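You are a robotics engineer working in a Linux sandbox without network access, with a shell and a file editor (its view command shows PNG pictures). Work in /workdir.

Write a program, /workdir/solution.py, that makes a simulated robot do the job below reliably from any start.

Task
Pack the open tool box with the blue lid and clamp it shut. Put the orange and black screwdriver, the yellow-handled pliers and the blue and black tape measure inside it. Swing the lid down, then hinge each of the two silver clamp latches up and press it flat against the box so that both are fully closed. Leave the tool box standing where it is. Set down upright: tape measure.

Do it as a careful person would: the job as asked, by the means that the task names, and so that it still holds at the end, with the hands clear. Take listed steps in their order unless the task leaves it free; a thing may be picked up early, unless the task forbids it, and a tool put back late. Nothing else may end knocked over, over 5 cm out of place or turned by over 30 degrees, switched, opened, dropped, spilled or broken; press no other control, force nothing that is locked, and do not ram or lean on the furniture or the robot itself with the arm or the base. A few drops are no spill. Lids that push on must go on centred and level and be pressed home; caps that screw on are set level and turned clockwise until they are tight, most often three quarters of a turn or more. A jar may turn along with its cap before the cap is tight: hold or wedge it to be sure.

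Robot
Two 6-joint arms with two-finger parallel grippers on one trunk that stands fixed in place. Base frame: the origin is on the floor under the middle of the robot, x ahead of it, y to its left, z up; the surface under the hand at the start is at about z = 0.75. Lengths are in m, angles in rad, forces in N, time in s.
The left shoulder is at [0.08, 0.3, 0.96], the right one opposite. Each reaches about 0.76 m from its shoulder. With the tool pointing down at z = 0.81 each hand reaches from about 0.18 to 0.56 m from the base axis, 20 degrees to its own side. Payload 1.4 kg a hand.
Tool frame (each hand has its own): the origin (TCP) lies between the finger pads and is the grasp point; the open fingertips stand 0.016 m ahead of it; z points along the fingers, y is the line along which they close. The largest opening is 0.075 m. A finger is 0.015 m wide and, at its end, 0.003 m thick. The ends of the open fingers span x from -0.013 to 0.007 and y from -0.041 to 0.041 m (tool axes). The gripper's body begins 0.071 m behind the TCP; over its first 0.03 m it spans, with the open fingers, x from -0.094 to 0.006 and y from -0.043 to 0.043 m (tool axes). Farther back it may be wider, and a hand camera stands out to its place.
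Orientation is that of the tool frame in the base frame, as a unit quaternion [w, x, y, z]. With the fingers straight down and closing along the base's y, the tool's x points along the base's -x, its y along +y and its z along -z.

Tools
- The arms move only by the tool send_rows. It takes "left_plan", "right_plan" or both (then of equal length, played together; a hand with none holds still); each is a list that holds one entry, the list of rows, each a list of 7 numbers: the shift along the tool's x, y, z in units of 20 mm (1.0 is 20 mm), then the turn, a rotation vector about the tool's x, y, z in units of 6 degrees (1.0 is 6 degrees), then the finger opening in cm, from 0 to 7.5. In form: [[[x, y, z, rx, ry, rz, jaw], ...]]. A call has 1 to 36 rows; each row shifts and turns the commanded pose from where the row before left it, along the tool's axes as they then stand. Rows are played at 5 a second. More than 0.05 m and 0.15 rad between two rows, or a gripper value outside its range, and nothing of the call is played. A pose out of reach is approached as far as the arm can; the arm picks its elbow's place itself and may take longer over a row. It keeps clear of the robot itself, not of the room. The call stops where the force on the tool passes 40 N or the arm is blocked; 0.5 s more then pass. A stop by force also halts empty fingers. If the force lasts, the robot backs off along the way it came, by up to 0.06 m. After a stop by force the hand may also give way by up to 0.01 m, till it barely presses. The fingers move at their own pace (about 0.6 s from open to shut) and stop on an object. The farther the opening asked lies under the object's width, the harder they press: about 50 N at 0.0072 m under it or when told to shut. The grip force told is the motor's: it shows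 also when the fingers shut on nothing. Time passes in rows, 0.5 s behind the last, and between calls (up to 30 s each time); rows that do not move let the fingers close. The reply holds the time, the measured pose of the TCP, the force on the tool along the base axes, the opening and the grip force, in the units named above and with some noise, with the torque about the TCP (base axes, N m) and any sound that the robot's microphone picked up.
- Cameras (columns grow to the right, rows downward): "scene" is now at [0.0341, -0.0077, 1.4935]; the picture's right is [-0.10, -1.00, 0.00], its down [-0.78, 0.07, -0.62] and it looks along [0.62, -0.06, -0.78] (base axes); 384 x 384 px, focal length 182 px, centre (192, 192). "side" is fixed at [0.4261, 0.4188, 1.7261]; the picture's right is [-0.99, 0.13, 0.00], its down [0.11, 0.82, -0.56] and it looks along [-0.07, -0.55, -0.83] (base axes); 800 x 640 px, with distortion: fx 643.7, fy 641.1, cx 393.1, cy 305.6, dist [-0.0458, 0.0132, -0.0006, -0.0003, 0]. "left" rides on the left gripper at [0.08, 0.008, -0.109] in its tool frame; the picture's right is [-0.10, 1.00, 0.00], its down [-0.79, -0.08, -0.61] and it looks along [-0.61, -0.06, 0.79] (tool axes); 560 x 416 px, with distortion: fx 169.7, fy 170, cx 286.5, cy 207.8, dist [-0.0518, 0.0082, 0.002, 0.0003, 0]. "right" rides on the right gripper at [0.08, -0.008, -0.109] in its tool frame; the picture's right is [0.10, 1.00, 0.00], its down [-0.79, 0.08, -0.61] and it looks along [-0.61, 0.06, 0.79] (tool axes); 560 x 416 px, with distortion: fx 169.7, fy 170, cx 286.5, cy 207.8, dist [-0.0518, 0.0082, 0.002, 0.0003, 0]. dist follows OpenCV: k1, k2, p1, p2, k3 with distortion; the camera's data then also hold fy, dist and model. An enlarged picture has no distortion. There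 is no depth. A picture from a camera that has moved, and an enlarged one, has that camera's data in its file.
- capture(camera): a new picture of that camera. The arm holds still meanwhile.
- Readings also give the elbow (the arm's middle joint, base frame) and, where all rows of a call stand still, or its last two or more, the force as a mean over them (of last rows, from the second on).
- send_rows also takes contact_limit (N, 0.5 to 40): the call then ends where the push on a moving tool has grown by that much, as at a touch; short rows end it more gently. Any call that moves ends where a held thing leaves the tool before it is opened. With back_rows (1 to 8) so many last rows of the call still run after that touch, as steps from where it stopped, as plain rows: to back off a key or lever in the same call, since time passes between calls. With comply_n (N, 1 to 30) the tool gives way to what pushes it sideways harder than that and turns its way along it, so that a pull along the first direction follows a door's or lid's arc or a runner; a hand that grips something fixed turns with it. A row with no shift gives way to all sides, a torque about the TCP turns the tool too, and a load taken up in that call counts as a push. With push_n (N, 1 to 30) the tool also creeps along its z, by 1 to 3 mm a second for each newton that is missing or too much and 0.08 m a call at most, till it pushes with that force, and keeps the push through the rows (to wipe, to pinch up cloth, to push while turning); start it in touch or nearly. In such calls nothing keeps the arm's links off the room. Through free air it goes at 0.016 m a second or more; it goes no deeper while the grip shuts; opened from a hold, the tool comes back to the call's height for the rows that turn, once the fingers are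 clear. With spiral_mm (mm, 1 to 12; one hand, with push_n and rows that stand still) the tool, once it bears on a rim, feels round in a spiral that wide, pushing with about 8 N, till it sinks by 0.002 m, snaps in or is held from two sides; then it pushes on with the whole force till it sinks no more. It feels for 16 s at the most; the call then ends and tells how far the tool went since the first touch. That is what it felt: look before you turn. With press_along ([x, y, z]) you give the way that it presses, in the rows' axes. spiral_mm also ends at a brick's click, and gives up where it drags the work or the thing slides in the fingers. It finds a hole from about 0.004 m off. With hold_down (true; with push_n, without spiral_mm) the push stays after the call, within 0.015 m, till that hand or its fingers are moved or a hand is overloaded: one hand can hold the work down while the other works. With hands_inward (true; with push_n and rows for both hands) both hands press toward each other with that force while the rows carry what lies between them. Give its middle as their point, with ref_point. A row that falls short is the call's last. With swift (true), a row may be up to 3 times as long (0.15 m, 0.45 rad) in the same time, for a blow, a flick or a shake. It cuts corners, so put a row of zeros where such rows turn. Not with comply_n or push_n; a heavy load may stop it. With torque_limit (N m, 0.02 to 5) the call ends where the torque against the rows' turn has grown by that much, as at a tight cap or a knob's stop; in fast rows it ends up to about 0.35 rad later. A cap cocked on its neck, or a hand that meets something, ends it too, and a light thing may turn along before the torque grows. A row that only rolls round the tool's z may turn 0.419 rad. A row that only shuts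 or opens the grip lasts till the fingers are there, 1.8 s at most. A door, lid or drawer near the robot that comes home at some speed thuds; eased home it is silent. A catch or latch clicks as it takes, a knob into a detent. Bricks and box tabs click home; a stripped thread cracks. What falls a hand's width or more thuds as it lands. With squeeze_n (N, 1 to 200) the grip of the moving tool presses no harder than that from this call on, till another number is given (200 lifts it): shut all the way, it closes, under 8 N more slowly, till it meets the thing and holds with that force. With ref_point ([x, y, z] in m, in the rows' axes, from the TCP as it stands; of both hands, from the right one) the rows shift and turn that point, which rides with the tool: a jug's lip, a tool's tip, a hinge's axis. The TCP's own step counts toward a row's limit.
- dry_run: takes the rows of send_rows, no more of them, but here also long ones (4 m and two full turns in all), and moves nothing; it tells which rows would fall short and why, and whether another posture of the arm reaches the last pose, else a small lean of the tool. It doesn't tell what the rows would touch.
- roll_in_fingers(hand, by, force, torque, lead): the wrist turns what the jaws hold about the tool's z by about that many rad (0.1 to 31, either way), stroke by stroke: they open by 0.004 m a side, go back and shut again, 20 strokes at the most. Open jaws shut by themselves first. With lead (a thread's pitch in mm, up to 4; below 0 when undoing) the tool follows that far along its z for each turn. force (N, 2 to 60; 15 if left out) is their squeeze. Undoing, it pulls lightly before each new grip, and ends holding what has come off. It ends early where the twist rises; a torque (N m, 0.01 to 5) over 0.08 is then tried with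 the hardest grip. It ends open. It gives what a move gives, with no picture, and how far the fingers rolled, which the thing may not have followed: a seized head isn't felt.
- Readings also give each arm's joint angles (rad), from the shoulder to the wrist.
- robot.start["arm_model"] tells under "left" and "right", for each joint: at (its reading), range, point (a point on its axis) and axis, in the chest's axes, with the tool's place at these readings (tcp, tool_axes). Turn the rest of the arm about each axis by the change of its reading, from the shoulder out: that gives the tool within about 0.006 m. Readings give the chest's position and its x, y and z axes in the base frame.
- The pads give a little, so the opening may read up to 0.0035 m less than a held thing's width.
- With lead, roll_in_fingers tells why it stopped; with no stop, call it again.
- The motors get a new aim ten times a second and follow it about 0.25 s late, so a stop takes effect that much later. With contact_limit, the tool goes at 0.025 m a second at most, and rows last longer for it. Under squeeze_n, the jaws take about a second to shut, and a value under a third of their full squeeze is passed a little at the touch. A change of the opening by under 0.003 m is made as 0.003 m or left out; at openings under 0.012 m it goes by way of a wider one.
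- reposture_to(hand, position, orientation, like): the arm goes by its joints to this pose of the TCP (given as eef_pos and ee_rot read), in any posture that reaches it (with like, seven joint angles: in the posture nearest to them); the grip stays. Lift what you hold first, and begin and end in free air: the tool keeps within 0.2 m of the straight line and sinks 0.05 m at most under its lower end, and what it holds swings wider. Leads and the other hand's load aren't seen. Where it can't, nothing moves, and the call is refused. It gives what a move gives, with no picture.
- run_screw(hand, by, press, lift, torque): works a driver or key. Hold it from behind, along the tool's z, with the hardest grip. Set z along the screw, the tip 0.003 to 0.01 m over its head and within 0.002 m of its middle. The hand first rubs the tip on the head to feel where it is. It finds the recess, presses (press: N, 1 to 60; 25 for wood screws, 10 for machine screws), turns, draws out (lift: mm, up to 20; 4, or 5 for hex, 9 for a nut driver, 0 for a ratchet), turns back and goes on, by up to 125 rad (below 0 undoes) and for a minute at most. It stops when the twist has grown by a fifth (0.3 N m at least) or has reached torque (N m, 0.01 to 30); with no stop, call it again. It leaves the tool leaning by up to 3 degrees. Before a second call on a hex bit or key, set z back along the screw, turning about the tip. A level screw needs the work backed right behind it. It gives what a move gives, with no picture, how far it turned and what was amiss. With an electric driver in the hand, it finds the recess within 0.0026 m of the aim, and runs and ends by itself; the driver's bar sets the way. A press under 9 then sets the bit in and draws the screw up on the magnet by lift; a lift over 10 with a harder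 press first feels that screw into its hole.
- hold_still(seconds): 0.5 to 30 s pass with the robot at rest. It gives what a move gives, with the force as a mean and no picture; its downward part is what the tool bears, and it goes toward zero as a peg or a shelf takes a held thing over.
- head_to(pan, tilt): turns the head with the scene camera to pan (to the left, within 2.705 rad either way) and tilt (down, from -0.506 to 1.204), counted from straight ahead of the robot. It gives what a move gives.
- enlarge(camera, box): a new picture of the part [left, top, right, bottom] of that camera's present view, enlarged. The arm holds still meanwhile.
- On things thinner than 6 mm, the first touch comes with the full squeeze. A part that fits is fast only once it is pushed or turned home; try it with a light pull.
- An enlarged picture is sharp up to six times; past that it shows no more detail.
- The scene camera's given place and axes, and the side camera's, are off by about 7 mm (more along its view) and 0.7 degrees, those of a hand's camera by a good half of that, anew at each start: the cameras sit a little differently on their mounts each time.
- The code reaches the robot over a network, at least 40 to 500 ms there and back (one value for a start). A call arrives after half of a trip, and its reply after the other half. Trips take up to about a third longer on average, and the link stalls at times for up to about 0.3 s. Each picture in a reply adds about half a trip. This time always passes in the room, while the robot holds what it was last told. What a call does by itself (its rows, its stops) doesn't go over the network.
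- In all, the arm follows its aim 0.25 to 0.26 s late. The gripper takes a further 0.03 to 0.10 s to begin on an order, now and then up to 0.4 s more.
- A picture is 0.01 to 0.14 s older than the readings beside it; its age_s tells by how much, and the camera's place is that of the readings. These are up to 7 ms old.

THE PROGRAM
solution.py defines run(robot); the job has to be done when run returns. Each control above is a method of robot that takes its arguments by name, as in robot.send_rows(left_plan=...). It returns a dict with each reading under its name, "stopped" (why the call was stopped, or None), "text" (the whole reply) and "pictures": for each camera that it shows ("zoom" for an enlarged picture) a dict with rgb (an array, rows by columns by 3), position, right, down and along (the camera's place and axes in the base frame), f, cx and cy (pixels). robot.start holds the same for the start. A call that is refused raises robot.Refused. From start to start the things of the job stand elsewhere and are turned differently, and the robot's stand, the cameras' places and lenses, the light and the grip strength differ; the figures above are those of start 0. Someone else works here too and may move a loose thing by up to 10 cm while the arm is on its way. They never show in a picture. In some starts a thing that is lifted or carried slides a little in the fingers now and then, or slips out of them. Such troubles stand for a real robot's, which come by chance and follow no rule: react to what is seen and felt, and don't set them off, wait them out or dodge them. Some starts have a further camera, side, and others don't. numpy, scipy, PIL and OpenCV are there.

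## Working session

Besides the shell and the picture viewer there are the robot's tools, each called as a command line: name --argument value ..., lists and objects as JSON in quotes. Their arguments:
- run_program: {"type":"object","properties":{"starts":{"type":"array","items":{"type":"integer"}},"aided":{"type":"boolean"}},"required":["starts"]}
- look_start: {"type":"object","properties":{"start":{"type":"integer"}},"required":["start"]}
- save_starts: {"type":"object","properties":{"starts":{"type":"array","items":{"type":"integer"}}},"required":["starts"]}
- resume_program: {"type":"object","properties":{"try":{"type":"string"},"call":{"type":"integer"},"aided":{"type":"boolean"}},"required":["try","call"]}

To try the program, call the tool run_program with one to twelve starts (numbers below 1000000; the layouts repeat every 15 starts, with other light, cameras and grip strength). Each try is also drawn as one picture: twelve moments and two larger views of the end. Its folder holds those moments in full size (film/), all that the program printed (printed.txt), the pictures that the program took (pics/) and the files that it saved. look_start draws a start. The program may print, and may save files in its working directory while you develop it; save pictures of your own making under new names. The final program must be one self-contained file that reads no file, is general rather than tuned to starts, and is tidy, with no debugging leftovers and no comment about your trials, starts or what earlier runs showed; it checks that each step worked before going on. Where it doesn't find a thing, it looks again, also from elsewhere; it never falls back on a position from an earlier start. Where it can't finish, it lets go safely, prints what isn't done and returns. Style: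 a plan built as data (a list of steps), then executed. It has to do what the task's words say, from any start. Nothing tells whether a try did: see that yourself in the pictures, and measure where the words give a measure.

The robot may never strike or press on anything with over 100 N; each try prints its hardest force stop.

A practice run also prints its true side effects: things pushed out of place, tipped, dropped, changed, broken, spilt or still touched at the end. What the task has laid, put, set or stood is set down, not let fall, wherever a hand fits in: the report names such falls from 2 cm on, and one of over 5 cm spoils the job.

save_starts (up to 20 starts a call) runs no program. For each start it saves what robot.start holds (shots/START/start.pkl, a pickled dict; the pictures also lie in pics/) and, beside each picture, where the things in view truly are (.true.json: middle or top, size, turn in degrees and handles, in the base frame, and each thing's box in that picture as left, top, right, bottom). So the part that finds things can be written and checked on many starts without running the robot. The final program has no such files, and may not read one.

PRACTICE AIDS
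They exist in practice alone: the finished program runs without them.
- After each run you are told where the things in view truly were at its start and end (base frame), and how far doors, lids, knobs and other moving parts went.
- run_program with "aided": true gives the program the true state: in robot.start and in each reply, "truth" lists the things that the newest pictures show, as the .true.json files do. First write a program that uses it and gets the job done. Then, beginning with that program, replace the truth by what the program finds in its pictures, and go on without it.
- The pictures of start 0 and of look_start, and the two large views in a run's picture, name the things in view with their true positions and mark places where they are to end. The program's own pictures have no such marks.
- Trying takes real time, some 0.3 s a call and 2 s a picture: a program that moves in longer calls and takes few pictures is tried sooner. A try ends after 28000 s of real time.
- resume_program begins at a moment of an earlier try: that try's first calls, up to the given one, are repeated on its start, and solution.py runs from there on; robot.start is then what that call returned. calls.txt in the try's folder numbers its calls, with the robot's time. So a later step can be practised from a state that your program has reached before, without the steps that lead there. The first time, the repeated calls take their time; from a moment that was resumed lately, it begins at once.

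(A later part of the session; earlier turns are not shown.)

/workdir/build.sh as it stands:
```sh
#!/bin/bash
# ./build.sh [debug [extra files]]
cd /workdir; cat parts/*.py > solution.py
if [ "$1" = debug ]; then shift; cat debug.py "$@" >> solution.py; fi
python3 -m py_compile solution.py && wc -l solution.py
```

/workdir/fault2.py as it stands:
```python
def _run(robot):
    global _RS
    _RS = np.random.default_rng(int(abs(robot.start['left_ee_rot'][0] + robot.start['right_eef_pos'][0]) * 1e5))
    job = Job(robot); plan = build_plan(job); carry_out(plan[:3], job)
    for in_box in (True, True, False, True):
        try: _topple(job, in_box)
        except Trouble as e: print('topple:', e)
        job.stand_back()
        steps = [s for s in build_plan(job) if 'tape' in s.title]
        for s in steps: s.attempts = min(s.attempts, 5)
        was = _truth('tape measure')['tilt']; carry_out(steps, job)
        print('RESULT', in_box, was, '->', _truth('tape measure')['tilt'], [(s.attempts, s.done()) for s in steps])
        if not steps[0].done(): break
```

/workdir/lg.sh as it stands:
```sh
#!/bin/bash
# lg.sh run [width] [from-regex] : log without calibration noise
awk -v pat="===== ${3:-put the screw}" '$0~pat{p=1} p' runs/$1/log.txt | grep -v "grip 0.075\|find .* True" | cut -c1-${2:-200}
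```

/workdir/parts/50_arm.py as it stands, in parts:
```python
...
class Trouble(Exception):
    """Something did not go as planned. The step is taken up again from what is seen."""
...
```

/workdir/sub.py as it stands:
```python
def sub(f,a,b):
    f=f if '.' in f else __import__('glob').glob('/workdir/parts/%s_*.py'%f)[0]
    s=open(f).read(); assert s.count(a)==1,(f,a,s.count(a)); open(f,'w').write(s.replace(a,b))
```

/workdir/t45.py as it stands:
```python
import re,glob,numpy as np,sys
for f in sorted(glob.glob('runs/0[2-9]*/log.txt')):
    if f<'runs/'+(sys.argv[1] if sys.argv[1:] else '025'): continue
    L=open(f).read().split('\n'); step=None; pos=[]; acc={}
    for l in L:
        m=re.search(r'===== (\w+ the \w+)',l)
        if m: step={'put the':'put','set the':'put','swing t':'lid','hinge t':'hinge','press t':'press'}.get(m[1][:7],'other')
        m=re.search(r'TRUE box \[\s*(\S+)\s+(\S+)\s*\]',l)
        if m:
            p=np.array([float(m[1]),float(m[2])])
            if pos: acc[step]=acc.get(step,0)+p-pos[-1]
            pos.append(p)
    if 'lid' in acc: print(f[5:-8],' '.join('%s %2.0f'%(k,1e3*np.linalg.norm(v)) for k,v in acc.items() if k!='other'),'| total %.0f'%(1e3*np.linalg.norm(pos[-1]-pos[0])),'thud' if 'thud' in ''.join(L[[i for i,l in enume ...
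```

run_program --starts '[101,112,123,134,145,156]' --aided true

```text
start 101: the program ran to its end; ended at 688 s after 289 calls; force stops 0; side effects: none; picture: runs/035_start101/film.png
truly, at the start (base frame, m): cross screwdriver middle [0.283, -0.071, 0.765], turned -135.0 degrees; tool box top [0.587, -0.092, 0.754], turned -45.0 degrees; pliers middle [0.56, 0.217, 0.758], turned -135.0 degrees; tape measure middle [0.424, 0.071, 0.783], turned -135.0 degrees; tool box lid middle [0.706, 0.028, 0.965], turned to 105.0 degrees (shut 0.0, open 105.0); left tool box latch middle [0.412, -0.108, 0.832], turned to 90.0 degrees (shut 0.0, open 90.0); right tool box latch middle [0.571, -0.267, 0.832], turned to 90.0 degrees (shut 0.0, open 90.0); test lamp switch middle [0.464, -0.479, 0.779], turned to 7.0 degrees (shut -7.0, open 7.0); violet test lamp middle [0.495, -0.475, 0.792], turned 97.0 degrees; tool box middle [0.584, -0.095, 0.811], turned -45.0 degrees; tracker power switch middle [0.386, -0.598, 0.8], turned to -7.0 degrees (shut -7.0, open 7.0); violet test lamp cord middle [0.216, -0.544, 0.756]
truly, at the end (base frame, m): cross screwdriver middle [0.667, -0.089, 0.769], turned 125.0 degrees; tool box top [0.585, -0.092, 0.754], turned -46.0 degrees; pliers middle [0.612, -0.122, 0.762], turned -56.0 degrees; tape measure middle [0.482, -0.019, 0.787], turned -131.0 degrees; tool box lid middle [0.583, -0.094, 0.915], turned to -0.0 degrees (shut 0.0, open 105.0); left tool box latch middle [0.425, -0.092, 0.871], turned to 0.0 degrees (shut 0.0, open 90.0); right tool box latch middle [0.582, -0.252, 0.871], turned to 0.0 degrees (shut 0.0, open 90.0); test lamp switch middle [0.464, -0.479, 0.779], turned to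 7.0 degrees (shut -7.0, open 7.0); violet test lamp middle [0.495, -0.475, 0.792], turned 97.0 degrees; tracker power switch middle [0.386, -0.598, 0.8], turned to -7.0 degrees (shut -7.0, open 7.0); log key middle [0.35, -0.633, 0.798], slid to -0.0 (shut 0.0, open 0.005); violet test lamp cord middle [0.216, -0.544, 0.756]; calibration key middle [0.315, -0.668, 0.798], slid to -0.0 (shut 0.0, open 0.005); record key middle [0.279, -0.704, 0.798], slid to -0.0 (shut 0.0, open 0.005); tool box middle [0.582, -0.095, 0.811], turned -46.0 degrees; blue marker box middle [0.598, -0.697, 0.784], turned -147.0 degrees
truly, parts that move: tool box lid turns from 0 (shut) to 105 (open) degrees: 105 at the start, -0 to 105 on the way, -0 at the end; left tool box latch turns from 0 (shut) to 90 (open) degrees: 90 at the start, -0 to 90 on the way, 0 at the end; right tool box latch turns from 0 (shut) to 90 (open) degrees: 90 at the start, -0 to 90 on the way, 0 at the end; test lamp switch turns from -7 (shut) to 7 (open) degrees: 7 at the start, 7 to 7 on the way, 7 at the end; tracker power switch turns from -7 (shut) to 7 (open) degrees: -7 at the start, -7 to -7 on the way, -7 at the end; calibration key slides from 0 (shut) to 5 (open) mm: -0 at the start, -0 to -0 on the way, -0 at the end; record key slides from 0 (shut) to 5 (open) mm: -0 at the start, -0 to -0 on the way, -0 at the end; mailer box lid turns from 0 (shut) to 125 (open) degrees: -0 at the start, -0 to -0 on the way, -0 at the end
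The tool box is packed and clamped shut.

start 112: the program ran to its end; ended at 607 s after 322 calls; force stops 0; side effects: none; picture: runs/035_start112/film.png
truly, at the start (base frame, m): cross screwdriver middle [0.283, -0.071, 0.765], turned -135.0 degrees; tool box top [0.587, -0.092, 0.754], turned -45.0 degrees; pliers middle [0.56, 0.217, 0.758], turned -135.0 degrees; tape measure middle [0.424, 0.071, 0.783], turned -135.0 degrees; tool box lid middle [0.706, 0.028, 0.965], turned to 105.0 degrees (shut 0.0, open 105.0); left tool box latch middle [0.412, -0.108, 0.832], turned to 90.0 degrees (shut 0.0, open 90.0); right tool box latch middle [0.571, -0.267, 0.832], turned to 90.0 degrees (shut 0.0, open 90.0); test lamp switch middle [0.464, -0.479, 0.779], turned to 7.0 degrees (shut -7.0, open 7.0); violet test lamp middle [0.495, -0.475, 0.792], turned 97.0 degrees; tool box middle [0.584, -0.095, 0.811], turned -45.0 degrees; tracker power switch middle [0.386, -0.598, 0.8], turned to -7.0 degrees (shut -7.0, open 7.0); violet test lamp cord middle [0.216, -0.544, 0.756]; calibration key middle [0.315, -0.668, 0.798], slid to -0.0 (shut 0.0, open 0.005); record key middle [0.279, -0.704, 0.798], slid to -0.0 (shut 0.0, open 0.005)
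truly, at the end (base frame, m): cross screwdriver middle [0.661, -0.094, 0.769], turned 132.0 degrees; tool box top [0.587, -0.092, 0.754], turned -46.0 degrees; pliers middle [0.619, -0.108, 0.762], turned 130.0 degrees; tape measure middle [0.496, -0.018, 0.787], turned 134.0 degrees; tool box lid middle [0.585, -0.094, 0.915], turned to -0.0 degrees (shut 0.0, open 105.0); left tool box latch middle [0.427, -0.092, 0.871], turned to 0.0 degrees (shut 0.0, open 90.0); right tool box latch middle [0.583, -0.252, 0.871], turned to 0.0 degrees (shut 0.0, open 90.0); test lamp switch middle [0.464, -0.479, 0.779], turned to 7.0 degrees (shut -7.0, open 7.0); violet test lamp middle [0.495, -0.475, 0.792], turned 97.0 degrees; tracker power switch middle [0.386, -0.598, 0.8], turned to -7.0 degrees (shut -7.0, open 7.0); log key middle [0.35, -0.633, 0.798], slid to -0.0 (shut 0.0, open 0.005); violet test lamp cord middle [0.216, -0.544, 0.756]; calibration key middle [0.315, -0.668, 0.798], slid to -0.0 (shut 0.0, open 0.005); record key middle [0.279, -0.704, 0.798], slid to -0.0 (shut 0.0, open 0.005); blue marker box middle [0.598, -0.697, 0.784], turned -147.0 degrees; tool box middle [0.584, -0.095, 0.811], turned -46.0 degrees
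truly, parts that move: tool box lid turns from 0 (shut) to 105 (open) degrees: 105 at the start, -0 to 105 on the way, -0 at the end; left tool box latch turns from 0 (shut) to 90 (open) degrees: 90 at the start, -0 to 90 on the way, 0 at the end; right tool box latch turns from 0 (shut) to 90 (open) degrees: 90 at the start, -0 to 90 on the way, 0 at the end; test lamp switch turns from -7 (shut) to 7 (open) degrees: 7 at the start, 7 to 7 on the way, 7 at the end; tracker power switch turns from -7 (shut) to 7 (open) degrees: -7 at the start, -7 to -7 on the way, -7 at the end; calibration key slides from 0 (shut) to 5 (open) mm: -0 at the start, -0 to -0 on the way, -0 at the end; record key slides from 0 (shut) to 5 (open) mm: -0 at the start, -0 to -0 on the way, -0 at the end; log key slides from 0 (shut) to 5 (open) mm: -0 at the start, -0 to -0 on the way, -0 at the end
While trying to put the tape measure in the box: the right hand lost what it held.
The tool box is packed and clamped shut.

start 123: the program ran to its end; ended at 711 s after 375 calls; force stops 0; side effects: none; picture: runs/035_start123/film.png
truly, at the start (base frame, m): cross screwdriver middle [0.318, -0.035, 0.765], turned -135.0 degrees; tool box top [0.622, -0.057, 0.754], turned -45.0 degrees; pliers middle [0.595, 0.252, 0.758], turned -135.0 degrees; tape measure middle [0.459, 0.107, 0.783], turned -135.0 degrees; tool box lid middle [0.742, 0.063, 0.965], turned to 105.0 degrees (shut 0.0, open 105.0); left tool box latch middle [0.448, -0.073, 0.832], turned to 90.0 degrees (shut 0.0, open 90.0); right tool box latch middle [0.606, -0.231, 0.832], turned to 90.0 degrees (shut 0.0, open 90.0); test lamp switch middle [0.499, -0.444, 0.779], turned to 7.0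 degrees (shut -7.0, open 7.0); violet test lamp middle [0.531, -0.44, 0.792], turned 97.0 degrees; tracker power switch middle [0.421, -0.562, 0.8], turned to -7.0 degrees (shut -7.0, open 7.0); violet test lamp cord middle [0.251, -0.509, 0.756]; log key middle [0.385, -0.598, 0.798], slid to -0.0 (shut 0.0, open 0.005); tool box middle [0.619, -0.06, 0.811], turned -45.0 degrees; blue marker box middle [0.633, -0.661, 0.784], turned -147.0 degrees
truly, at the end (base frame, m): cross screwdriver middle [0.665, -0.035, 0.769], turned -56.0 degrees; tool box top [0.619, -0.058, 0.754], turned -46.0 degrees; pliers middle [0.62, -0.075, 0.762], turned -54.0 degrees; tape measure middle [0.504, 0.02, 0.787], turned 136.0 degrees; tool box lid middle [0.617, -0.06, 0.915], turned to -0.0 degrees (shut 0.0, open 105.0); left tool box latch middle [0.459, -0.057, 0.871], turned to 0.0 degrees (shut 0.0, open 90.0); right tool box latch middle [0.616, -0.218, 0.871], turned to 0.0 degrees (shut 0.0, open 90.0); test lamp switch middle [0.499, -0.444, 0.779], turned to 7.0 degrees (shut -7.0, open 7.0); tracker power switch middle [0.421, -0.562, 0.8], turned to -7.0 degrees (shut -7.0, open 7.0); violet test lamp cord middle [0.251, -0.509, 0.756]; log key middle [0.385, -0.598, 0.798], slid to -0.0 (shut 0.0, open 0.005); violet test lamp middle [0.531, -0.44, 0.792], turned 97.0 degrees; calibration key middle [0.35, -0.633, 0.798], slid to -0.0 (shut 0.0, open 0.005); record key middle [0.315, -0.668, 0.798], slid to -0.0 (shut 0.0, open 0.005); violet test lamp plug middle [0.056, -0.636, 0.825], turned 135.0 degrees; marker tracker plug middle [0.138, -0.718, 0.825], turned 135.0 degrees
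truly, parts that move: tool box lid turns from 0 (shut) to 105 (open) degrees: 105 at the start, -0 to 105 on the way, -0 at the end; left tool box latch turns from 0 (shut) to 90 (open) degrees: 90 at the start, -0 to 90 on the way, 0 at the end; right tool box latch turns from 0 (shut) to 90 (open) degrees: 90 at the start, -0 to 90 on the way, 0 at the end; test lamp switch turns from -7 (shut) to 7 (open) degrees: 7 at the start, 7 to 7 on the way, 7 at the end; tracker power switch turns from -7 (shut) to 7 (open) degrees: -7 at the start, -7 to -7 on the way, -7 at the end; log key slides from 0 (shut) to 5 (open) mm: -0 at the start, -0 to -0 on the way, -0 at the end; calibration key slides from 0 (shut) to 5 (open) mm: -0 at the start, -0 to -0 on the way, -0 at the end; record key slides from 0 (shut) to 5 (open) mm: -0 at the start, -0 to -0 on the way, -0 at the end
While trying to put the tape measure in the box: the left hand lost what it held.
While trying to set the tape measure down there by hand: the left hand lost what it held.
While trying to hinge the left latch up: the right arm stopped: out of reach.
The tool box is packed and clamped shut.

start 134: the program ran to its end; ended at 614 s after 324 calls; force stops 0; side effects: none; picture: runs/035_start134/film.png
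truly, at the start (base frame, m): cross screwdriver middle [0.318, -0.035, 0.765], turned -135.0 degrees; tool box top [0.622, -0.057, 0.754], turned -45.0 degrees; pliers middle [0.595, 0.252, 0.758], turned -135.0 degrees; tape measure middle [0.459, 0.107, 0.783], turned -135.0 degrees; tool box lid middle [0.742, 0.063, 0.965], turned to 105.0 degrees (shut 0.0, open 105.0); left tool box latch middle [0.448, -0.073, 0.832], turned to 90.0 degrees (shut 0.0, open 90.0); right tool box latch middle [0.606, -0.231, 0.832], turned to 90.0 degrees (shut 0.0, open 90.0); test lamp switch middle [0.499, -0.444, 0.779], turned to 7.0 degrees (shut -7.0, open 7.0); violet test lamp middle [0.531, -0.44, 0.792], turned 97.0 degrees; tracker power switch middle [0.421, -0.562, 0.8], turned to -7.0 degrees (shut -7.0, open 7.0); violet test lamp cord middle [0.251, -0.509, 0.756]; log key middle [0.385, -0.598, 0.798], slid to -0.0 (shut 0.0, open 0.005); tool box middle [0.619, -0.06, 0.811], turned -45.0 degrees; blue marker box middle [0.633, -0.661, 0.784], turned -147.0 degrees
truly, at the end (base frame, m): cross screwdriver middle [0.669, -0.012, 0.769], turned 135.0 degrees; tool box top [0.622, -0.057, 0.754], turned -45.0 degrees; pliers middle [0.643, -0.067, 0.762], turned 119.0 degrees; tape measure middle [0.532, 0.023, 0.787], turned 137.0 degrees; tool box lid middle [0.62, -0.059, 0.915], turned to -0.0 degrees (shut 0.0, open 105.0); left tool box latch middle [0.462, -0.058, 0.871], turned to 0.0 degrees (shut 0.0, open 90.0); right tool box latch middle [0.62, -0.217, 0.871], turned to 0.0 degrees (shut 0.0, open 90.0); test lamp switch middle [0.499, -0.444, 0.779], turned to 7.0 degrees (shut -7.0, open 7.0); tracker power switch middle [0.421, -0.562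, 0.8], turned to -7.0 degrees (shut -7.0, open 7.0); violet test lamp middle [0.531, -0.44, 0.792], turned 97.0 degrees; log key middle [0.385, -0.598, 0.798], slid to -0.0 (shut 0.0, open 0.005); violet test lamp cord middle [0.251, -0.509, 0.756]; calibration key middle [0.35, -0.633, 0.798], slid to -0.0 (shut 0.0, open 0.005); record key middle [0.315, -0.668, 0.798], slid to -0.0 (shut 0.0, open 0.005); violet test lamp plug middle [0.056, -0.636, 0.825], turned 135.0 degrees; marker tracker cord middle [0.195, -0.697, 0.762]
truly, parts that move: tool box lid turns from 0 (shut) to 105 (open) degrees: 105 at the start, -0 to 105 on the way, -0 at the end; left tool box latch turns from 0 (shut) to 90 (open) degrees: 90 at the start, -0 to 90 on the way, 0 at the end; right tool box latch turns from 0 (shut) to 90 (open) degrees: 90 at the start, -0 to 90 on the way, 0 at the end; test lamp switch turns from -7 (shut) to 7 (open) degrees: 7 at the start, 7 to 7 on the way, 7 at the end; tracker power switch turns from -7 (shut) to 7 (open) degrees: -7 at the start, -7 to -7 on the way, -7 at the end; log key slides from 0 (shut) to 5 (open) mm: -0 at the start, -0 to -0 on the way, -0 at the end; calibration key slides from 0 (shut) to 5 (open) mm: -0 at the start, -0 to -0 on the way, -0 at the end; record key slides from 0 (shut) to 5 (open) mm: -0 at the start, -0 to -0 on the way, -0 at the end
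While trying to put the pliers in the box: the hand does not find the pliers in the place expected.
The tool box is packed and clamped shut.

start 145: the program ran to its end; ended at 562 s after 313 calls; force stops 0; side effects: none; picture: runs/035_start145/film.png
truly, at the start (base frame, m): cross screwdriver middle [0.283, -0.071, 0.765], turned -135.0 degrees; tool box top [0.587, -0.092, 0.754], turned -45.0 degrees; pliers middle [0.56, 0.217, 0.758], turned -135.0 degrees; tape measure middle [0.424, 0.071, 0.783], turned -135.0 degrees; tool box lid middle [0.706, 0.028, 0.965], turned to 105.0 degrees (shut 0.0, open 105.0); left tool box latch middle [0.412, -0.108, 0.832], turned to 90.0 degrees (shut 0.0, open 90.0); right tool box latch middle [0.571, -0.267, 0.832], turned to 90.0 degrees (shut 0.0, open 90.0); test lamp switch middle [0.464, -0.479, 0.779], turned to 7.0 degrees (shut -7.0, open 7.0); violet test lamp middle [0.495, -0.475, 0.792], turned 97.0 degrees; tool box middle [0.584, -0.095, 0.811], turned -45.0 degrees; tracker power switch middle [0.386, -0.598, 0.8], turned to -7.0 degrees (shut -7.0, open 7.0); violet test lamp cord middle [0.216, -0.544, 0.756]; calibration key middle [0.315, -0.668, 0.798], slid to -0.0 (shut 0.0, open 0.005)
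truly, at the end (base frame, m): cross screwdriver middle [0.672, -0.097, 0.769], turned 131.0 degrees; tool box top [0.585, -0.093, 0.754], turned -46.0 degrees; pliers middle [0.621, -0.116, 0.762], turned 131.0 degrees; tape measure middle [0.484, -0.023, 0.787], turned -136.0 degrees; tool box lid middle [0.583, -0.095, 0.915], turned to -0.0 degrees (shut 0.0, open 105.0); left tool box latch middle [0.425, -0.092, 0.871], turned to 0.0 degrees (shut 0.0, open 90.0); right tool box latch middle [0.581, -0.253, 0.871], turned to 0.0 degrees (shut 0.0, open 90.0); test lamp switch middle [0.464, -0.479, 0.779], turned to 7.0 degrees (shut -7.0, open 7.0); violet test lamp middle [0.495, -0.475, 0.792], turned 97.0 degrees; tracker power switch middle [0.386, -0.598, 0.8], turned to -7.0 degrees (shut -7.0, open 7.0); violet test lamp cord middle [0.216, -0.544, 0.756]; log key middle [0.35, -0.633, 0.798], slid to -0.0 (shut 0.0, open 0.005); calibration key middle [0.315, -0.668, 0.798], slid to -0.0 (shut 0.0, open 0.005); record key middle [0.279, -0.704, 0.798], slid to -0.0 (shut 0.0, open 0.005); tool box middle [0.582, -0.096, 0.811], turned -46.0 degrees
truly, parts that move: tool box lid turns from 0 (shut) to 105 (open) degrees: 105 at the start, -0 to 105 on the way, -0 at the end; left tool box latch turns from 0 (shut) to 90 (open) degrees: 90 at the start, -0 to 90 on the way, 0 at the end; right tool box latch turns from 0 (shut) to 90 (open) degrees: 90 at the start, -0 to 90 on the way, 0 at the end; test lamp switch turns from -7 (shut) to 7 (open) degrees: 7 at the start, 7 to 7 on the way, 7 at the end; tracker power switch turns from -7 (shut) to 7 (open) degrees: -7 at the start, -7 to -7 on the way, -7 at the end; calibration key slides from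 0 (shut) to 5 (open) mm: -0 at the start, -0 to -0 on the way, -0 at the end; log key slides from 0 (shut) to 5 (open) mm: -0 at the start, -0 to -0 on the way, -0 at the end; record key slides from 0 (shut) to 5 (open) mm: -0 at the start, -0 to -0 on the way, -0 at the end
The tool box is packed and clamped shut.

start 156: the program ran to its end; ended at 661 s after 315 calls; force stops 0; side effects: none; picture: runs/035_start156/film.png
truly, at the start (base frame, m): cross screwdriver middle [0.212, -0.141, 0.765], turned -135.0 degrees; tool box top [0.516, -0.163, 0.754], turned -45.0 degrees; pliers middle [0.489, 0.146, 0.758], turned -135.0 degrees; tape measure middle [0.353, 0.001, 0.783], turned -135.0 degrees; tool box lid middle [0.636, -0.043, 0.965], turned to 105.0 degrees (shut 0.0, open 105.0); left tool box latch middle [0.341, -0.179, 0.832], turned to 90.0 degrees (shut 0.0, open 90.0); right tool box latch middle [0.5, -0.337, 0.832], turned to 90.0 degrees (shut 0.0, open 90.0); tool box middle [0.513, -0.166, 0.811], turned -45.0 degrees; violet test lamp middle [0.425, -0.546, 0.792], turned 97.0 degrees; test lamp switch middle [0.393, -0.55, 0.779], turned to 7.0 degrees (shut -7.0, open 7.0); tracker power switch middle [0.315, -0.668, 0.8], turned to -7.0 degrees (shut -7.0, open 7.0); violet test lamp cord middle [0.145, -0.615, 0.756]; log key middle [0.279, -0.704, 0.798], slid to -0.0 (shut 0.0, open 0.005)
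truly, at the end (base frame, m): cross screwdriver middle [0.582, -0.154, 0.769], turned 133.0 degrees; tool box top [0.513, -0.161, 0.754], turned -46.0 degrees; pliers middle [0.516, -0.166, 0.762], turned 136.0 degrees; tape measure middle [0.418, -0.066, 0.787], turned 124.0 degrees; tool box lid middle [0.511, -0.163, 0.915], turned to -0.0 degrees (shut 0.0, open 105.0); left tool box latch middle [0.353, -0.161, 0.871], turned to 0.0 degrees (shut 0.0, open 90.0); right tool box latch middle [0.509, -0.321, 0.871], turned to 0.0 degrees (shut 0.0, open 90.0); test lamp switch middle [0.393, -0.55, 0.779], turned to 7.0 degrees (shut -7.0, open 7.0); violet test lamp middle [0.425, -0.546, 0.792], turned 97.0 degrees; tracker power switch middle [0.315, -0.668, 0.8], turned to -7.0 degrees (shut -7.0, open 7.0); tool box middle [0.51, -0.165, 0.811], turned -46.0 degrees; log key middle [0.279, -0.704, 0.798], slid to -0.0 (shut 0.0, open 0.005); violet test lamp cord middle [0.145, -0.615, 0.756]; calibration key middle [0.244, -0.739, 0.798], slid to -0.0 (shut 0.0, open 0.005)
truly, parts that move: tool box lid turns from 0 (shut) to 105 (open) degrees: 105 at the start, -0 to 105 on the way, -0 at the end; left tool box latch turns from 0 (shut) to 90 (open) degrees: 90 at the start, -0 to 90 on the way, 0 at the end; right tool box latch turns from 0 (shut) to 90 (open) degrees: 90 at the start, -0 to 90 on the way, 0 at the end; test lamp switch turns from -7 (shut) to 7 (open) degrees: 7 at the start, 7 to 7 on the way, 7 at the end; tracker power switch turns from -7 (shut) to 7 (open) degrees: -7 at the start, -7 to -7 on the way, -7 at the end; log key slides from 0 (shut) to 5 (open) mm: -0 at the start, -0 to -0 on the way, -0 at the end; calibration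 key slides from 0 (shut) to 5 (open) mm: -0 at the start, -0 to -0 on the way, -0 at the end; record key slides from 0 (shut) to 5 (open) mm: -0 at the start, -0 to -0 on the way, -0 at the end
While trying to put the pliers in the box: the hand does not find the pliers in the place expected.
The tool box is packed and clamped shut.
```

```bash
cd /workdir && python3 t45.py 035; ./lg.sh 035_start123 200 "put the tape" | grep -v "  at \[\|follow\|grip 0" | awk '/press the left/{exit} {print}' | sed -E 's/ +/ /g' | cut -c1-180; ./lg.sh 035_start112 200 "put the tape" | grep "TRUE\|>>\|INHAND" | head -6 | cut -c1-180
```

```text
035_start101 put  0 lid  0 hinge  3 press  1 | total 2 
035_start112 put  0 lid  1 hinge  1 press  1 | total 1 
035_start123 put  0 lid  1 hinge  4 press  0 | total 3 
035_start134 put  1 lid  1 hinge  2 press  1 | total 1 
035_start145 put  0 lid  0 hinge  1 press  1 | total 1 
035_start156 put  0 lid  3 hinge  1 press  0 | total 4 
[160 355s] ===== put the tape measure in the box
[162 372s] 040_sight.pkl left sup 0.83 n 65 err [-0. 1.2 1.5] [-0.1 -0.2 -0.2] 
[166 376s] 041_sight.pkl left sup 0.79 n 76 err [-1.2 0.6 1. ] [ 0.1 -0.2 -0.1] 
[177 391s] 042_sight.pkl left sup 0.77 n 60 err [ 0.4 -1.2 -2.9] [ 0.1 -0.1 -0.2] INHAND off [ 3. -1. -5.] tilt 16 vs 16 yaw -136 vs -136
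[178 397s] TEXT heard: thud / stopped in row 22 (left hand): the held thing left the tool; the commanded pose is now the measured one
>> While trying to put the tape measure in the box: the left hand lost what it held.
[183 408s] 043_scene.pkl box [ 0.637 -0.059] -43.8 lid 105 latches 90.0 90.0 
 TRUE box [ 0.622 -0.056] -45 | 105.0 | 90.0 | 89.9 | cros [16 48 19] y-10 t0 | plie [ 13 -12 12] y-8 t1 | tape [-108 -32 37] y-144 t1
[183 408s] ===== set the tape measure down there by hand
[183 408s] PLAN tape measure grip 1 left rating 1.25 z [-0.42 0.16 -0.89] y [-0. -0.98 -0.17] rest [-128 -20 4] y-180
[185 421s] 044_sight.pkl left sup 0.80 n 128 err [ 0.7 1.3 -0.9] [-0. -0.1 -0. ] 
[189 424s] 045_sight.pkl left sup 0.77 n 97 err [ 0.8 1.6 -0.7] [-0. -0.1 -0. ] 
[199 439s] 046_sight.pkl left sup 0.82 n 107 err [-0.6 0. -1.7] [ 0.2 -0.1 -0.2] INHAND off [-2. -1. 2.] tilt 7 vs 9 yaw 171 vs 170
[200 442s] TEXT stopped in row 6 (left hand): the held thing left the tool; the commanded pose is now the measured one
>> While trying to set the tape measure down there by hand: the left hand lost what it held.
[205 452s] 047_scene.pkl box [ 0.637 -0.059] -43.8 lid 105 latches 90.0 90.0 
 TRUE box [ 0.622 -0.056] -45 | 105.0 | 90.0 | 90.0 | cros [16 49 19] y-10 t0 | plie [ 13 -12 12] y-8 t1 | tape [-132 -19 37] y-155 t1
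[205 452s] ===== set the tape measure down there by hand
[207 465s] 048_sight.pkl left sup 0.80 n 115 err [0.9 0.7 0. ] [-0. -0.1 -0.1] 
[210 468s] 049_sight.pkl left sup 0.84 n 102 err [ 0.9 1. -0.4] [-0. -0.2 -0. ] 
[221 483s] 050_sight.pkl left sup 0.85 n 100 err [ 0.5 0.8 -1.3] [ 0.1 -0.1 -0.1] INHAND off [-0. 1. 6.] tilt 3 vs 4 yaw 158 vs 158
[223 487s] 051_sight.pkl left sup 0.96 n 101 err [-0.3 -1. -1.5] [ 0.1 -0. -0.1] INHAND off [-1. 0. 6.] tilt 3 vs 1 yaw 139 vs 139
[228 491s] 052_sight.pkl left sup 0.93 n 106 err [ 0.7 1.2 -2.1] [ 0.1 0.1 -0. ] INHAND off [-1. 0. 5.] tilt 2 vs 1 yaw 136 vs 136
[241 503s] lowered mm [-0.3 -0.7 -6.8] deg [-0.3 -0.4 0. ] aim-read [ 4. -3. -3.] F [ 5.1 -2.7 3.1] fz [-3, 0, -1, -2, 0, 0, -1, -1, 2, 5, 3]
[246 514s] 053_scene.pkl box [ 0.637 -0.059] -43.8 lid 105 latches 90.0 90.0 
 TRUE box [ 0.622 -0.056] -45 | 105.0 | 90.0 | 90.0 | cros [16 49 19] y-10 t0 | plie [ 13 -12 12] y-8 t1 | tape [-136 -28 37] y-178 t1
[246 514s] ===== swing the lid down
[246 514s] SWEEP left rating 1.48 z [ 0.92 0.01 -0.39] [ 0.85 0.31 -0.43] x [-0.38 0.92 -0.08]
[248 521s] 054_sight.pkl left sup 1.00 n 93 err [ 1.8 -1.2 -1.8] [-0.2 -0.1 -0.1] 
[249 521s] 055_sight.pkl left sup 1.00 n 93 err [ 1.8 -1.2 -1.7] [-0.2 -0.1 -0.1] 
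[268 554s] 056_scene.pkl box [ 0.637 -0.059] -44.1 lid 0 latches 90.0 90.0 
 TRUE box [ 0.623 -0.057] -45 | -0.0 | 90.0 | 90.0 | cros [15 49 19] y-10 t0 | plie [ 12 -12 12] y-8 t1 | tape [-137 -28 37] y-179 t1
[268 554s] ===== hinge the left latch up
[268 554s] SWEEP right rating 1.62 z [-0. 0.64 -0.77] [-0. 0.71 -0.71] x [ 0. -0.71 -0.71]
[270 561s] 057_sight.pkl right sup 0.79 n 120 err [-0.4 -1.9 -1.9] [-0.1 -0.1 -0.1] 
[274 564s] 058_sight.pkl right sup 0.74 n 137 err [-0.2 -1.6 -2. ] [-0.1 -0.1 -0.1] 
[290 586s] TEXT right hand out of reach, approached as far as the arm can: row 1 (row 1: the arm can't take that pose from this posture; short by 0.0 m and 0.052 rad)
>> While trying to hinge the left latch up: the right arm stopped: out of reach.
[297 597s] 059_scene.pkl box [ 0.636 -0.06 ] -44.1 lid 0 latches 12.5 90.0 
 TRUE box [ 0.621 -0.057] -45 | -0.0 | 12.6 | 90.0 | cros [16 50 19] y-10 t0 | plie [ 13 -11 12] y-8 t1 | tape [-136 -27 37] y-179 t1
[170 369s] 042_sight.pkl right sup 0.63 n 35 err [ 1.1 -0.1 -0.6] [ 0.1  0.  -0. ] INHAND off [ 1. -1. -8.] tilt 19 vs 20 yaw -136 vs -136
>> While trying to put the tape measure in the box: the right hand lost what it held.
      TRUE box [ 0.587 -0.092] -45 | 105.0 | 90.0 | 90.0 | cros [53 52 19] y178 t0 | plie [33 12 12] y175 t1 | tape [-234  -40   33] y-98 t1
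[188 411s] 046_sight.pkl left sup 0.81 n 75 err [ 1.2 -0.1 -1.1] [ 0.1 -0.1 -0.1] INHAND off [-1. -0. -7.] tilt 12 vs 15 yaw -142 vs -143
[190 417s] 047_sight.pkl left sup 0.93 n 104 err [ 2.4  0.5 -1.6] [ 0.1 -0.1  0. ] INHAND off [ 0. -2. -5.] tilt 4 vs 2 yaw 137 vs 136
[193 419s] 048_sight.pkl left sup 0.96 n 102 err [ 2.1  0.6 -1.7] [ 0.2 -0.1 -0. ] INHAND off [ 1. -1. -6.] tilt 5 vs 1 yaw 136 vs 134
```

```bash
cd /workdir && sed -n '284,294p' runs/035_start123/calls.txt | cut -c1-260; grep -h "out of reach" runs/0[23]*/log.txt | grep TEXT | sed -E 's/.*row [0-9]+: //' | sort | uniq -c; grep -l "0.052 rad" runs/0*/log.txt
```

```text
284 579.0 s send_rows
285 579.9 s send_rows
286 580.8 s send_rows
287 582.6 s send_rows
288 583.6 s send_rows
289 584.5 s send_rows
290 586.0 s send_rows
291 587.5 s send_rows
292 589.6 s send_rows
293 594.6 s send_rows
294 596.9 s send_rows
      1 joint 4 at its end (1 is at the shoulder); short by 0.011 m and 0.035 rad)
      1 joint 4 at its end (1 is at the shoulder); short by 0.013 m and 0.035 rad)
      1 joint 4 at its end (1 is at the shoulder); short by 0.015 m and 0.07 rad)
      1 joint 4 at its end (1 is at the shoulder); short by 0.017 m and 0.052 rad)
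      1 joint 4 at its end (1 is at the shoulder); short by 0.03 m and 0.105 rad)
      3 the arm can't take that pose from this posture; short by 0.0 m and 0.052 rad)
      1 the arm can't take that pose from this posture; short by 0.01 m and 0.0 rad)
      1 the arm is stretched; short by 0.005 m and 0.0 rad)
      1 the arm is stretched; short by 0.009 m and 0.0 rad)
      1 the arm is stretched; short by 0.009 m and 0.017 rad)
      1 the arm is stretched; short by 0.013 m and 0.017 rad)
      1 the arm is stretched; short by 0.014 m and 0.035 rad)
      1 the arm is stretched; short by 0.019 m and 0.017 rad)
      1 the arm would meet the robot's body; short by 0.004 m and 0.0 rad)
      2 the arm would meet the robot's body; short by 0.004 m and 0.017 rad)
      2 the arm would meet the robot's body; short by 0.005 m and 0.0 rad)
      2 the arm would meet the robot's body; short by 0.005 m and 0.017 rad)
      4 the arm would meet the robot's body; short by 0.006 m and 0.0 rad)
      5 the arm would meet the robot's body; short by 0.007 m and 0.0 rad)
      1 the arm would meet the robot's body; short by 0.008 m and 0.017 rad)
      1 the arm would meet the robot's body; short by 0.01 m and 0.017 rad)
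runs/019_start3/log.txt
runs/022_start6/log.txt
runs/026_start18/log.txt
runs/032_start6/log.txt
runs/035_start123/log.txt
```

```bash
cd /workdir && python3 - <<'E'
from sub import sub
sub('50', '''class NoRoom(Trouble):''', '''class OutOfReach(Trouble):
    """An arm has fallen short of its aim."""


class NoRoom(Trouble):''')
sub('50', '''                raise Trouble(f'the {self.side} arm stopped: {reply["stopped"] or "out of reach"}')
''', '''                if 'out of reach' in self.text:
                    raise OutOfReach(f'the {self.side} arm fell short of its aim')
                raise Trouble(f'the {self.side} arm stopped: {reply["stopped"]}')
''')
sub('50', '''        with suppress(Slip):''', '''        with suppress(Slip, OutOfReach):''')
E
sed -i 's/for in_box in (True, True, False, True):/for in_box in (True,):/' fault2.py; ./build.sh debug fault.py fault2.py
```

```text
1866 solution.py
```

run_program --starts '[3,1,2,0]' --aided true

```text
start 3: the program ran to its end; ended at 453 s after 154 calls; force stops 0; side effects: none; picture: runs/036_start3/film.png
truly, at the start (base frame, m): cross screwdriver middle [0.318, -0.035, 0.765], turned -135.0 degrees; tool box top [0.622, -0.057, 0.754], turned -45.0 degrees; pliers middle [0.595, 0.252, 0.758], turned -135.0 degrees; tape measure middle [0.459, 0.107, 0.783], turned -135.0 degrees; tool box lid middle [0.742, 0.063, 0.965], turned to 105.0 degrees (shut 0.0, open 105.0); left tool box latch middle [0.448, -0.073, 0.832], turned to 90.0 degrees (shut 0.0, open 90.0); right tool box latch middle [0.606, -0.231, 0.832], turned to 90.0 degrees (shut 0.0, open 90.0); test lamp switch middle [0.499, -0.444, 0.779], turned to 7.0 degrees (shut -7.0, open 7.0); violet test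 lamp middle [0.531, -0.44, 0.792], turned 97.0 degrees; tracker power switch middle [0.421, -0.562, 0.8], turned to -7.0 degrees (shut -7.0, open 7.0); violet test lamp cord middle [0.251, -0.509, 0.756]; log key middle [0.385, -0.598, 0.798], slid to -0.0 (shut 0.0, open 0.005); tool box middle [0.619, -0.06, 0.811], turned -45.0 degrees; blue marker box middle [0.633, -0.661, 0.784], turned -147.0 degrees
truly, at the end (base frame, m): cross screwdriver middle [0.318, -0.035, 0.765], turned -135.0 degrees; tool box top [0.633, -0.065, 0.754], turned -45.0 degrees; pliers middle [0.595, 0.252, 0.758], turned -135.0 degrees; tape measure middle [0.515, 0.124, 0.783], turned -137.0 degrees; tool box lid middle [0.753, 0.054, 0.965], turned to 105.0 degrees (shut 0.0, open 105.0); left tool box latch middle [0.459, -0.081, 0.832], turned to 90.0 degrees (shut 0.0, open 90.0); right tool box latch middle [0.617, -0.24, 0.832], turned to 90.0 degrees (shut 0.0, open 90.0); test lamp switch middle [0.499, -0.444, 0.779], turned to 7.0 degrees (shut -7.0, open 7.0); tracker power switch middle [0.421, -0.562, 0.8], turned to -7.0 degrees (shut -7.0, open 7.0); violet test lamp cord middle [0.251, -0.509, 0.756]; violet test lamp middle [0.531, -0.44, 0.792], turned 97.0 degrees; log key middle [0.385, -0.598, 0.798], slid to -0.0 (shut 0.0, open 0.005); calibration key middle [0.35, -0.633, 0.798], slid to -0.0 (shut 0.0, open 0.005); record key middle [0.315, -0.668, 0.798], slid to -0.0 (shut 0.0, open 0.005); violet test lamp plug middle [0.056, -0.636, 0.825], turned 135.0 degrees; marker tracker cord middle [0.195, -0.697, 0.762]
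truly, parts that move: tool box lid turns from 0 (shut) to 105 (open) degrees: 105 at the start, 105 to 105 on the way, 105 at the end; left tool box latch turns from 0 (shut) to 90 (open) degrees: 90 at the start, 90 to 90 on the way, 90 at the end; right tool box latch turns from 0 (shut) to 90 (open) degrees: 90 at the start, 90 to 90 on the way, 90 at the end; test lamp switch turns from -7 (shut) to 7 (open) degrees: 7 at the start, 7 to 7 on the way, 7 at the end; tracker power switch turns from -7 (shut) to 7 (open) degrees: -7 at the start, -7 to -7 on the way, -7 at the end; log key slides from 0 (shut) to 5 (open) mm: -0 at the start, -0 to -0 on the way, -0 at the end; calibration key slides from 0 (shut) to 5 (open) mm: -0 at the start, -0 to -0 on the way, -0 at the end; record key slides from 0 (shut) to 5 (open) mm: -0 at the start, -0 to -0 on the way, -0 at the end
topple: the fingers missed the tape measure
While trying to put the tape measure in the box: the fingers missed the tape measure.
While trying to put the tape measure in the box: the fingers missed the tape measure.
While trying to put the tape measure in the box: the fingers missed the tape measure.
While trying to put the tape measure in the box: the fingers missed the tape measure.
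While trying to put the tape measure in the box: the fingers missed the tape measure.
RESULT True 1 -> 1 [(0, np.False_), (4, False)]

start 1: the program ran to its end; ended at 240 s after 98 calls; force stops 0; side effects: none; picture: runs/036_start1/film.png
truly, at the start (base frame, m): cross screwdriver middle [0.283, -0.071, 0.765], turned -135.0 degrees; tool box top [0.587, -0.092, 0.754], turned -45.0 degrees; pliers middle [0.56, 0.217, 0.758], turned -135.0 degrees; tape measure middle [0.424, 0.071, 0.783], turned -135.0 degrees; tool box lid middle [0.706, 0.028, 0.965], turned to 105.0 degrees (shut 0.0, open 105.0); left tool box latch middle [0.412, -0.108, 0.832], turned to 90.0 degrees (shut 0.0, open 90.0); right tool box latch middle [0.571, -0.267, 0.832], turned to 90.0 degrees (shut 0.0, open 90.0); test lamp switch middle [0.464, -0.479, 0.779], turned to 7.0 degrees (shut -7.0, open 7.0); violet test lamp middle [0.495, -0.475, 0.792], turned 97.0 degrees; tool box middle [0.584, -0.095, 0.811], turned -45.0 degrees; tracker power switch middle [0.386, -0.598, 0.8], turned to -7.0 degrees (shut -7.0, open 7.0); violet test lamp cord middle [0.216, -0.544, 0.756]; log key middle [0.35, -0.633, 0.798], slid to -0.0 (shut 0.0, open 0.005); calibration key middle [0.315, -0.668, 0.798], slid to -0.0 (shut 0.0, open 0.005); record key middle [0.279, -0.704, 0.798], slid to -0.0 (shut 0.0, open 0.005)
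truly, at the end (base frame, m): cross screwdriver middle [0.283, -0.071, 0.765], turned -135.0 degrees; tool box top [0.587, -0.092, 0.754], turned -45.0 degrees; pliers middle [0.56, 0.217, 0.758], turned -135.0 degrees; tape measure middle [0.484, -0.018, 0.787], turned 136.0 degrees; tool box lid middle [0.706, 0.028, 0.965], turned to 105.0 degrees (shut 0.0, open 105.0); left tool box latch middle [0.412, -0.108, 0.832], turned to 90.0 degrees (shut 0.0, open 90.0); right tool box latch middle [0.571, -0.267, 0.832], turned to 90.0 degrees (shut 0.0, open 90.0); test lamp switch middle [0.464, -0.479, 0.779], turned to 7.0 degrees (shut -7.0, open 7.0); violet test lamp middle [0.495, -0.475, 0.792], turned 97.0 degrees; tracker power switch middle [0.386, -0.598, 0.8], turned to -7.0 degrees (shut -7.0, open 7.0); log key middle [0.35, -0.633, 0.798], slid to -0.0 (shut 0.0, open 0.005); violet test lamp cord middle [0.216, -0.544, 0.756]; calibration key middle [0.315, -0.668, 0.798], slid to -0.0 (shut 0.0, open 0.005); record key middle [0.279, -0.704, 0.798], slid to -0.0 (shut 0.0, open 0.005); tool box middle [0.584, -0.095, 0.811], turned -45.0 degrees; blue marker box middle [0.598, -0.697, 0.784], turned -147.0 degrees
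truly, parts that move: tool box lid turns from 0 (shut) to 105 (open) degrees: 105 at the start, 105 to 105 on the way, 105 at the end; left tool box latch turns from 0 (shut) to 90 (open) degrees: 90 at the start, 90 to 90 on the way, 90 at the end; right tool box latch turns from 0 (shut) to 90 (open) degrees: 90 at the start, 90 to 90 on the way, 90 at the end; test lamp switch turns from -7 (shut) to 7 (open) degrees: 7 at the start, 7 to 7 on the way, 7 at the end; tracker power switch turns from -7 (shut) to 7 (open) degrees: -7 at the start, -7 to -7 on the way, -7 at the end; log key slides from 0 (shut) to 5 (open) mm: -0 at the start, -0 to -0 on the way, -0 at the end; calibration key slides from 0 (shut) to 5 (open) mm: -0 at the start, -0 to -0 on the way, -0 at the end; record key slides from 0 (shut) to 5 (open) mm: -0 at the start, -0 to -0 on the way, -0 at the end
topple: the fingers missed the tape measure
RESULT True 1 -> 1 [(4, True), (4, True)]

start 2: the program ran to its end; ended at 414 s after 186 calls; force stops 2, the hardest at 44 N; side effects: none; picture: runs/036_start2/film.png
truly, at the start (base frame, m): cross screwdriver middle [0.283, -0.071, 0.765], turned -135.0 degrees; tool box top [0.587, -0.092, 0.754], turned -45.0 degrees; pliers middle [0.56, 0.217, 0.758], turned -135.0 degrees; tape measure middle [0.424, 0.071, 0.783], turned -135.0 degrees; tool box lid middle [0.706, 0.028, 0.965], turned to 105.0 degrees (shut 0.0, open 105.0); left tool box latch middle [0.412, -0.108, 0.832], turned to 90.0 degrees (shut 0.0, open 90.0); right tool box latch middle [0.571, -0.267, 0.832], turned to 90.0 degrees (shut 0.0, open 90.0); test lamp switch middle [0.464, -0.479, 0.779], turned to 7.0 degrees (shut -7.0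, open 7.0); violet test lamp middle [0.495, -0.475, 0.792], turned 97.0 degrees; tool box middle [0.584, -0.095, 0.811], turned -45.0 degrees; tracker power switch middle [0.386, -0.598, 0.8], turned to -7.0 degrees (shut -7.0, open 7.0); violet test lamp cord middle [0.216, -0.544, 0.756]; record key middle [0.279, -0.704, 0.798], slid to -0.0 (shut 0.0, open 0.005)
truly, at the end (base frame, m): cross screwdriver middle [0.283, -0.071, 0.765], turned -135.0 degrees; tool box top [0.562, -0.126, 0.754], turned -41.0 degrees; pliers middle [0.56, 0.217, 0.758], turned -135.0 degrees; tape measure middle [0.466, -0.011, 0.787], turned 29.0 degrees; tool box lid middle [0.672, 0.003, 0.965], turned to 105.0 degrees (shut 0.0, open 105.0); left tool box latch middle [0.389, -0.155, 0.832], turned to 90.0 degrees (shut 0.0, open 90.0); right tool box latch middle [0.56, -0.301, 0.832], turned to 90.0 degrees (shut 0.0, open 90.0); test lamp switch middle [0.483, -0.483, 0.779], turned to 7.0 degrees (shut -7.0, open 7.0); tracker power switch middle [0.386, -0.598, 0.8], turned to -7.0 degrees (shut -7.0, open 7.0); violet test lamp middle [0.514, -0.478, 0.792], turned 99.0 degrees; violet test lamp cord middle [0.233, -0.558, 0.757]; log key middle [0.35, -0.633, 0.798], slid to -0.0 (shut 0.0, open 0.005); calibration key middle [0.315, -0.668, 0.798], slid to -0.0 (shut 0.0, open 0.005); record key middle [0.279, -0.704, 0.798], slid to -0.0 (shut 0.0, open 0.005); tool box middle [0.559, -0.129, 0.811], turned -41.0 degrees
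truly, parts that move: tool box lid turns from 0 (shut) to 105 (open) degrees: 105 at the start, 105 to 105 on the way, 105 at the end; left tool box latch turns from 0 (shut) to 90 (open) degrees: 90 at the start, 90 to 90 on the way, 90 at the end; right tool box latch turns from 0 (shut) to 90 (open) degrees: 90 at the start, 90 to 90 on the way, 90 at the end; test lamp switch turns from -7 (shut) to 7 (open) degrees: 7 at the start, 7 to 7 on the way, 7 at the end; tracker power switch turns from -7 (shut) to 7 (open) degrees: -7 at the start, -7 to -7 on the way, -7 at the end; record key slides from 0 (shut) to 5 (open) mm: -0 at the start, -0 to -0 on the way, -0 at the end; log key slides from 0 (shut) to 5 (open) mm: -0 at the start, -0 to -0 on the way, -0 at the end; calibration key slides from 0 (shut) to 5 (open) mm: -0 at the start, -0 to -0 on the way, -0 at the end
While trying to put the tape measure in the box: the right arm stopped: stopped in row 1 (right hand): the force on the tool passed its limit at 44 N (the readings are from after the stop); the commanded pose is now the measured one.
While trying to put the tape measure in the box: the right arm stopped: stopped in row 1 (right hand): the force on the tool passed its limit at 41 N (the readings are from after the stop); the commanded pose is now the measured one.
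RESULT True 90 -> 1 [(1, True), (4, True)]

start 0: the program ran to its end; ended at 491 s after 188 calls; force stops 0; side effects: none; picture: runs/036_start0/film.png
truly, at the start (base frame, m): cross screwdriver middle [0.247, -0.177, 0.765], turned -135.0 degrees; tool box top [0.552, -0.198, 0.754], turned -45.0 degrees; pliers middle [0.524, 0.111, 0.758], turned -135.0 degrees; tape measure middle [0.389, -0.035, 0.783], turned -135.0 degrees; tool box lid middle [0.671, -0.078, 0.965], turned to 105.0 degrees (shut 0.0, open 105.0); left tool box latch middle [0.377, -0.214, 0.832], turned to 90.0 degrees (shut 0.0, open 90.0); right tool box latch middle [0.535, -0.373, 0.832], turned to 90.0 degrees (shut 0.0, open 90.0); tool box middle [0.548, -0.201, 0.811], turned -45.0 degrees; test lamp switch middle [0.428, -0.585, 0.779], turned to 7.0 degrees (shut -7.0, open 7.0); violet test lamp middle [0.46, -0.582, 0.792], turned 97.0 degrees; violet test lamp cord middle [0.18, -0.65, 0.756]
truly, at the end (base frame, m): cross screwdriver middle [0.247, -0.177, 0.765], turned -135.0 degrees; tool box top [0.559, -0.185, 0.754], turned -49.0 degrees; pliers middle [0.524, 0.111, 0.758], turned -135.0 degrees; tape measure middle [0.485, -0.054, 0.787], turned 19.0 degrees; tool box lid middle [0.686, -0.073, 0.965], turned to 105.0 degrees (shut 0.0, open 105.0); left tool box latch middle [0.384, -0.191, 0.832], turned to 90.0 degrees (shut 0.0, open 90.0); right tool box latch middle [0.532, -0.358, 0.832], turned to 90.0 degrees (shut 0.0, open 90.0); test lamp switch middle [0.428, -0.585, 0.779], turned to 7.0 degrees (shut -7.0, open 7.0); violet test lamp middle [0.46, -0.582, 0.792], turned 97.0 degrees; tracker power switch middle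 [0.35, -0.704, 0.8], turned to -7.0 degrees (shut -7.0, open 7.0); tool box middle [0.556, -0.188, 0.811], turned -49.0 degrees; violet test lamp cord middle [0.18, -0.65, 0.756]; log key middle [0.315, -0.739, 0.798], slid to -0.0 (shut 0.0, open 0.005); calibration key middle [0.279, -0.774, 0.798], slid to -0.0 (shut 0.0, open 0.005)
truly, parts that move: tool box lid turns from 0 (shut) to 105 (open) degrees: 105 at the start, 105 to 105 on the way, 105 at the end; left tool box latch turns from 0 (shut) to 90 (open) degrees: 90 at the start, 90 to 90 on the way, 90 at the end; right tool box latch turns from 0 (shut) to 90 (open) degrees: 90 at the start, 90 to 90 on the way, 90 at the end; test lamp switch turns from -7 (shut) to 7 (open) degrees: 7 at the start, 7 to 7 on the way, 7 at the end; tracker power switch turns from -7 (shut) to 7 (open) degrees: -7 at the start, -7 to -7 on the way, -7 at the end; log key slides from 0 (shut) to 5 (open) mm: -0 at the start, -0 to -0 on the way, -0 at the end; calibration key slides from 0 (shut) to 5 (open) mm: -0 at the start, -0 to -0 on the way, -0 at the end; record key slides from 0 (shut) to 5 (open) mm: -0 at the start, -0 to -0 on the way, -0 at the end
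While trying to put the tape measure in the box: the fingers do not get down beside the tape measure.
While trying to put the tape measure in the box: there is no room for the hand beside the tape measure.
While trying to put the tape measure in the box: there is no room for the hand beside the tape measure.
RESULT True 90 -> 1 [(0, True), (4, True)]
```

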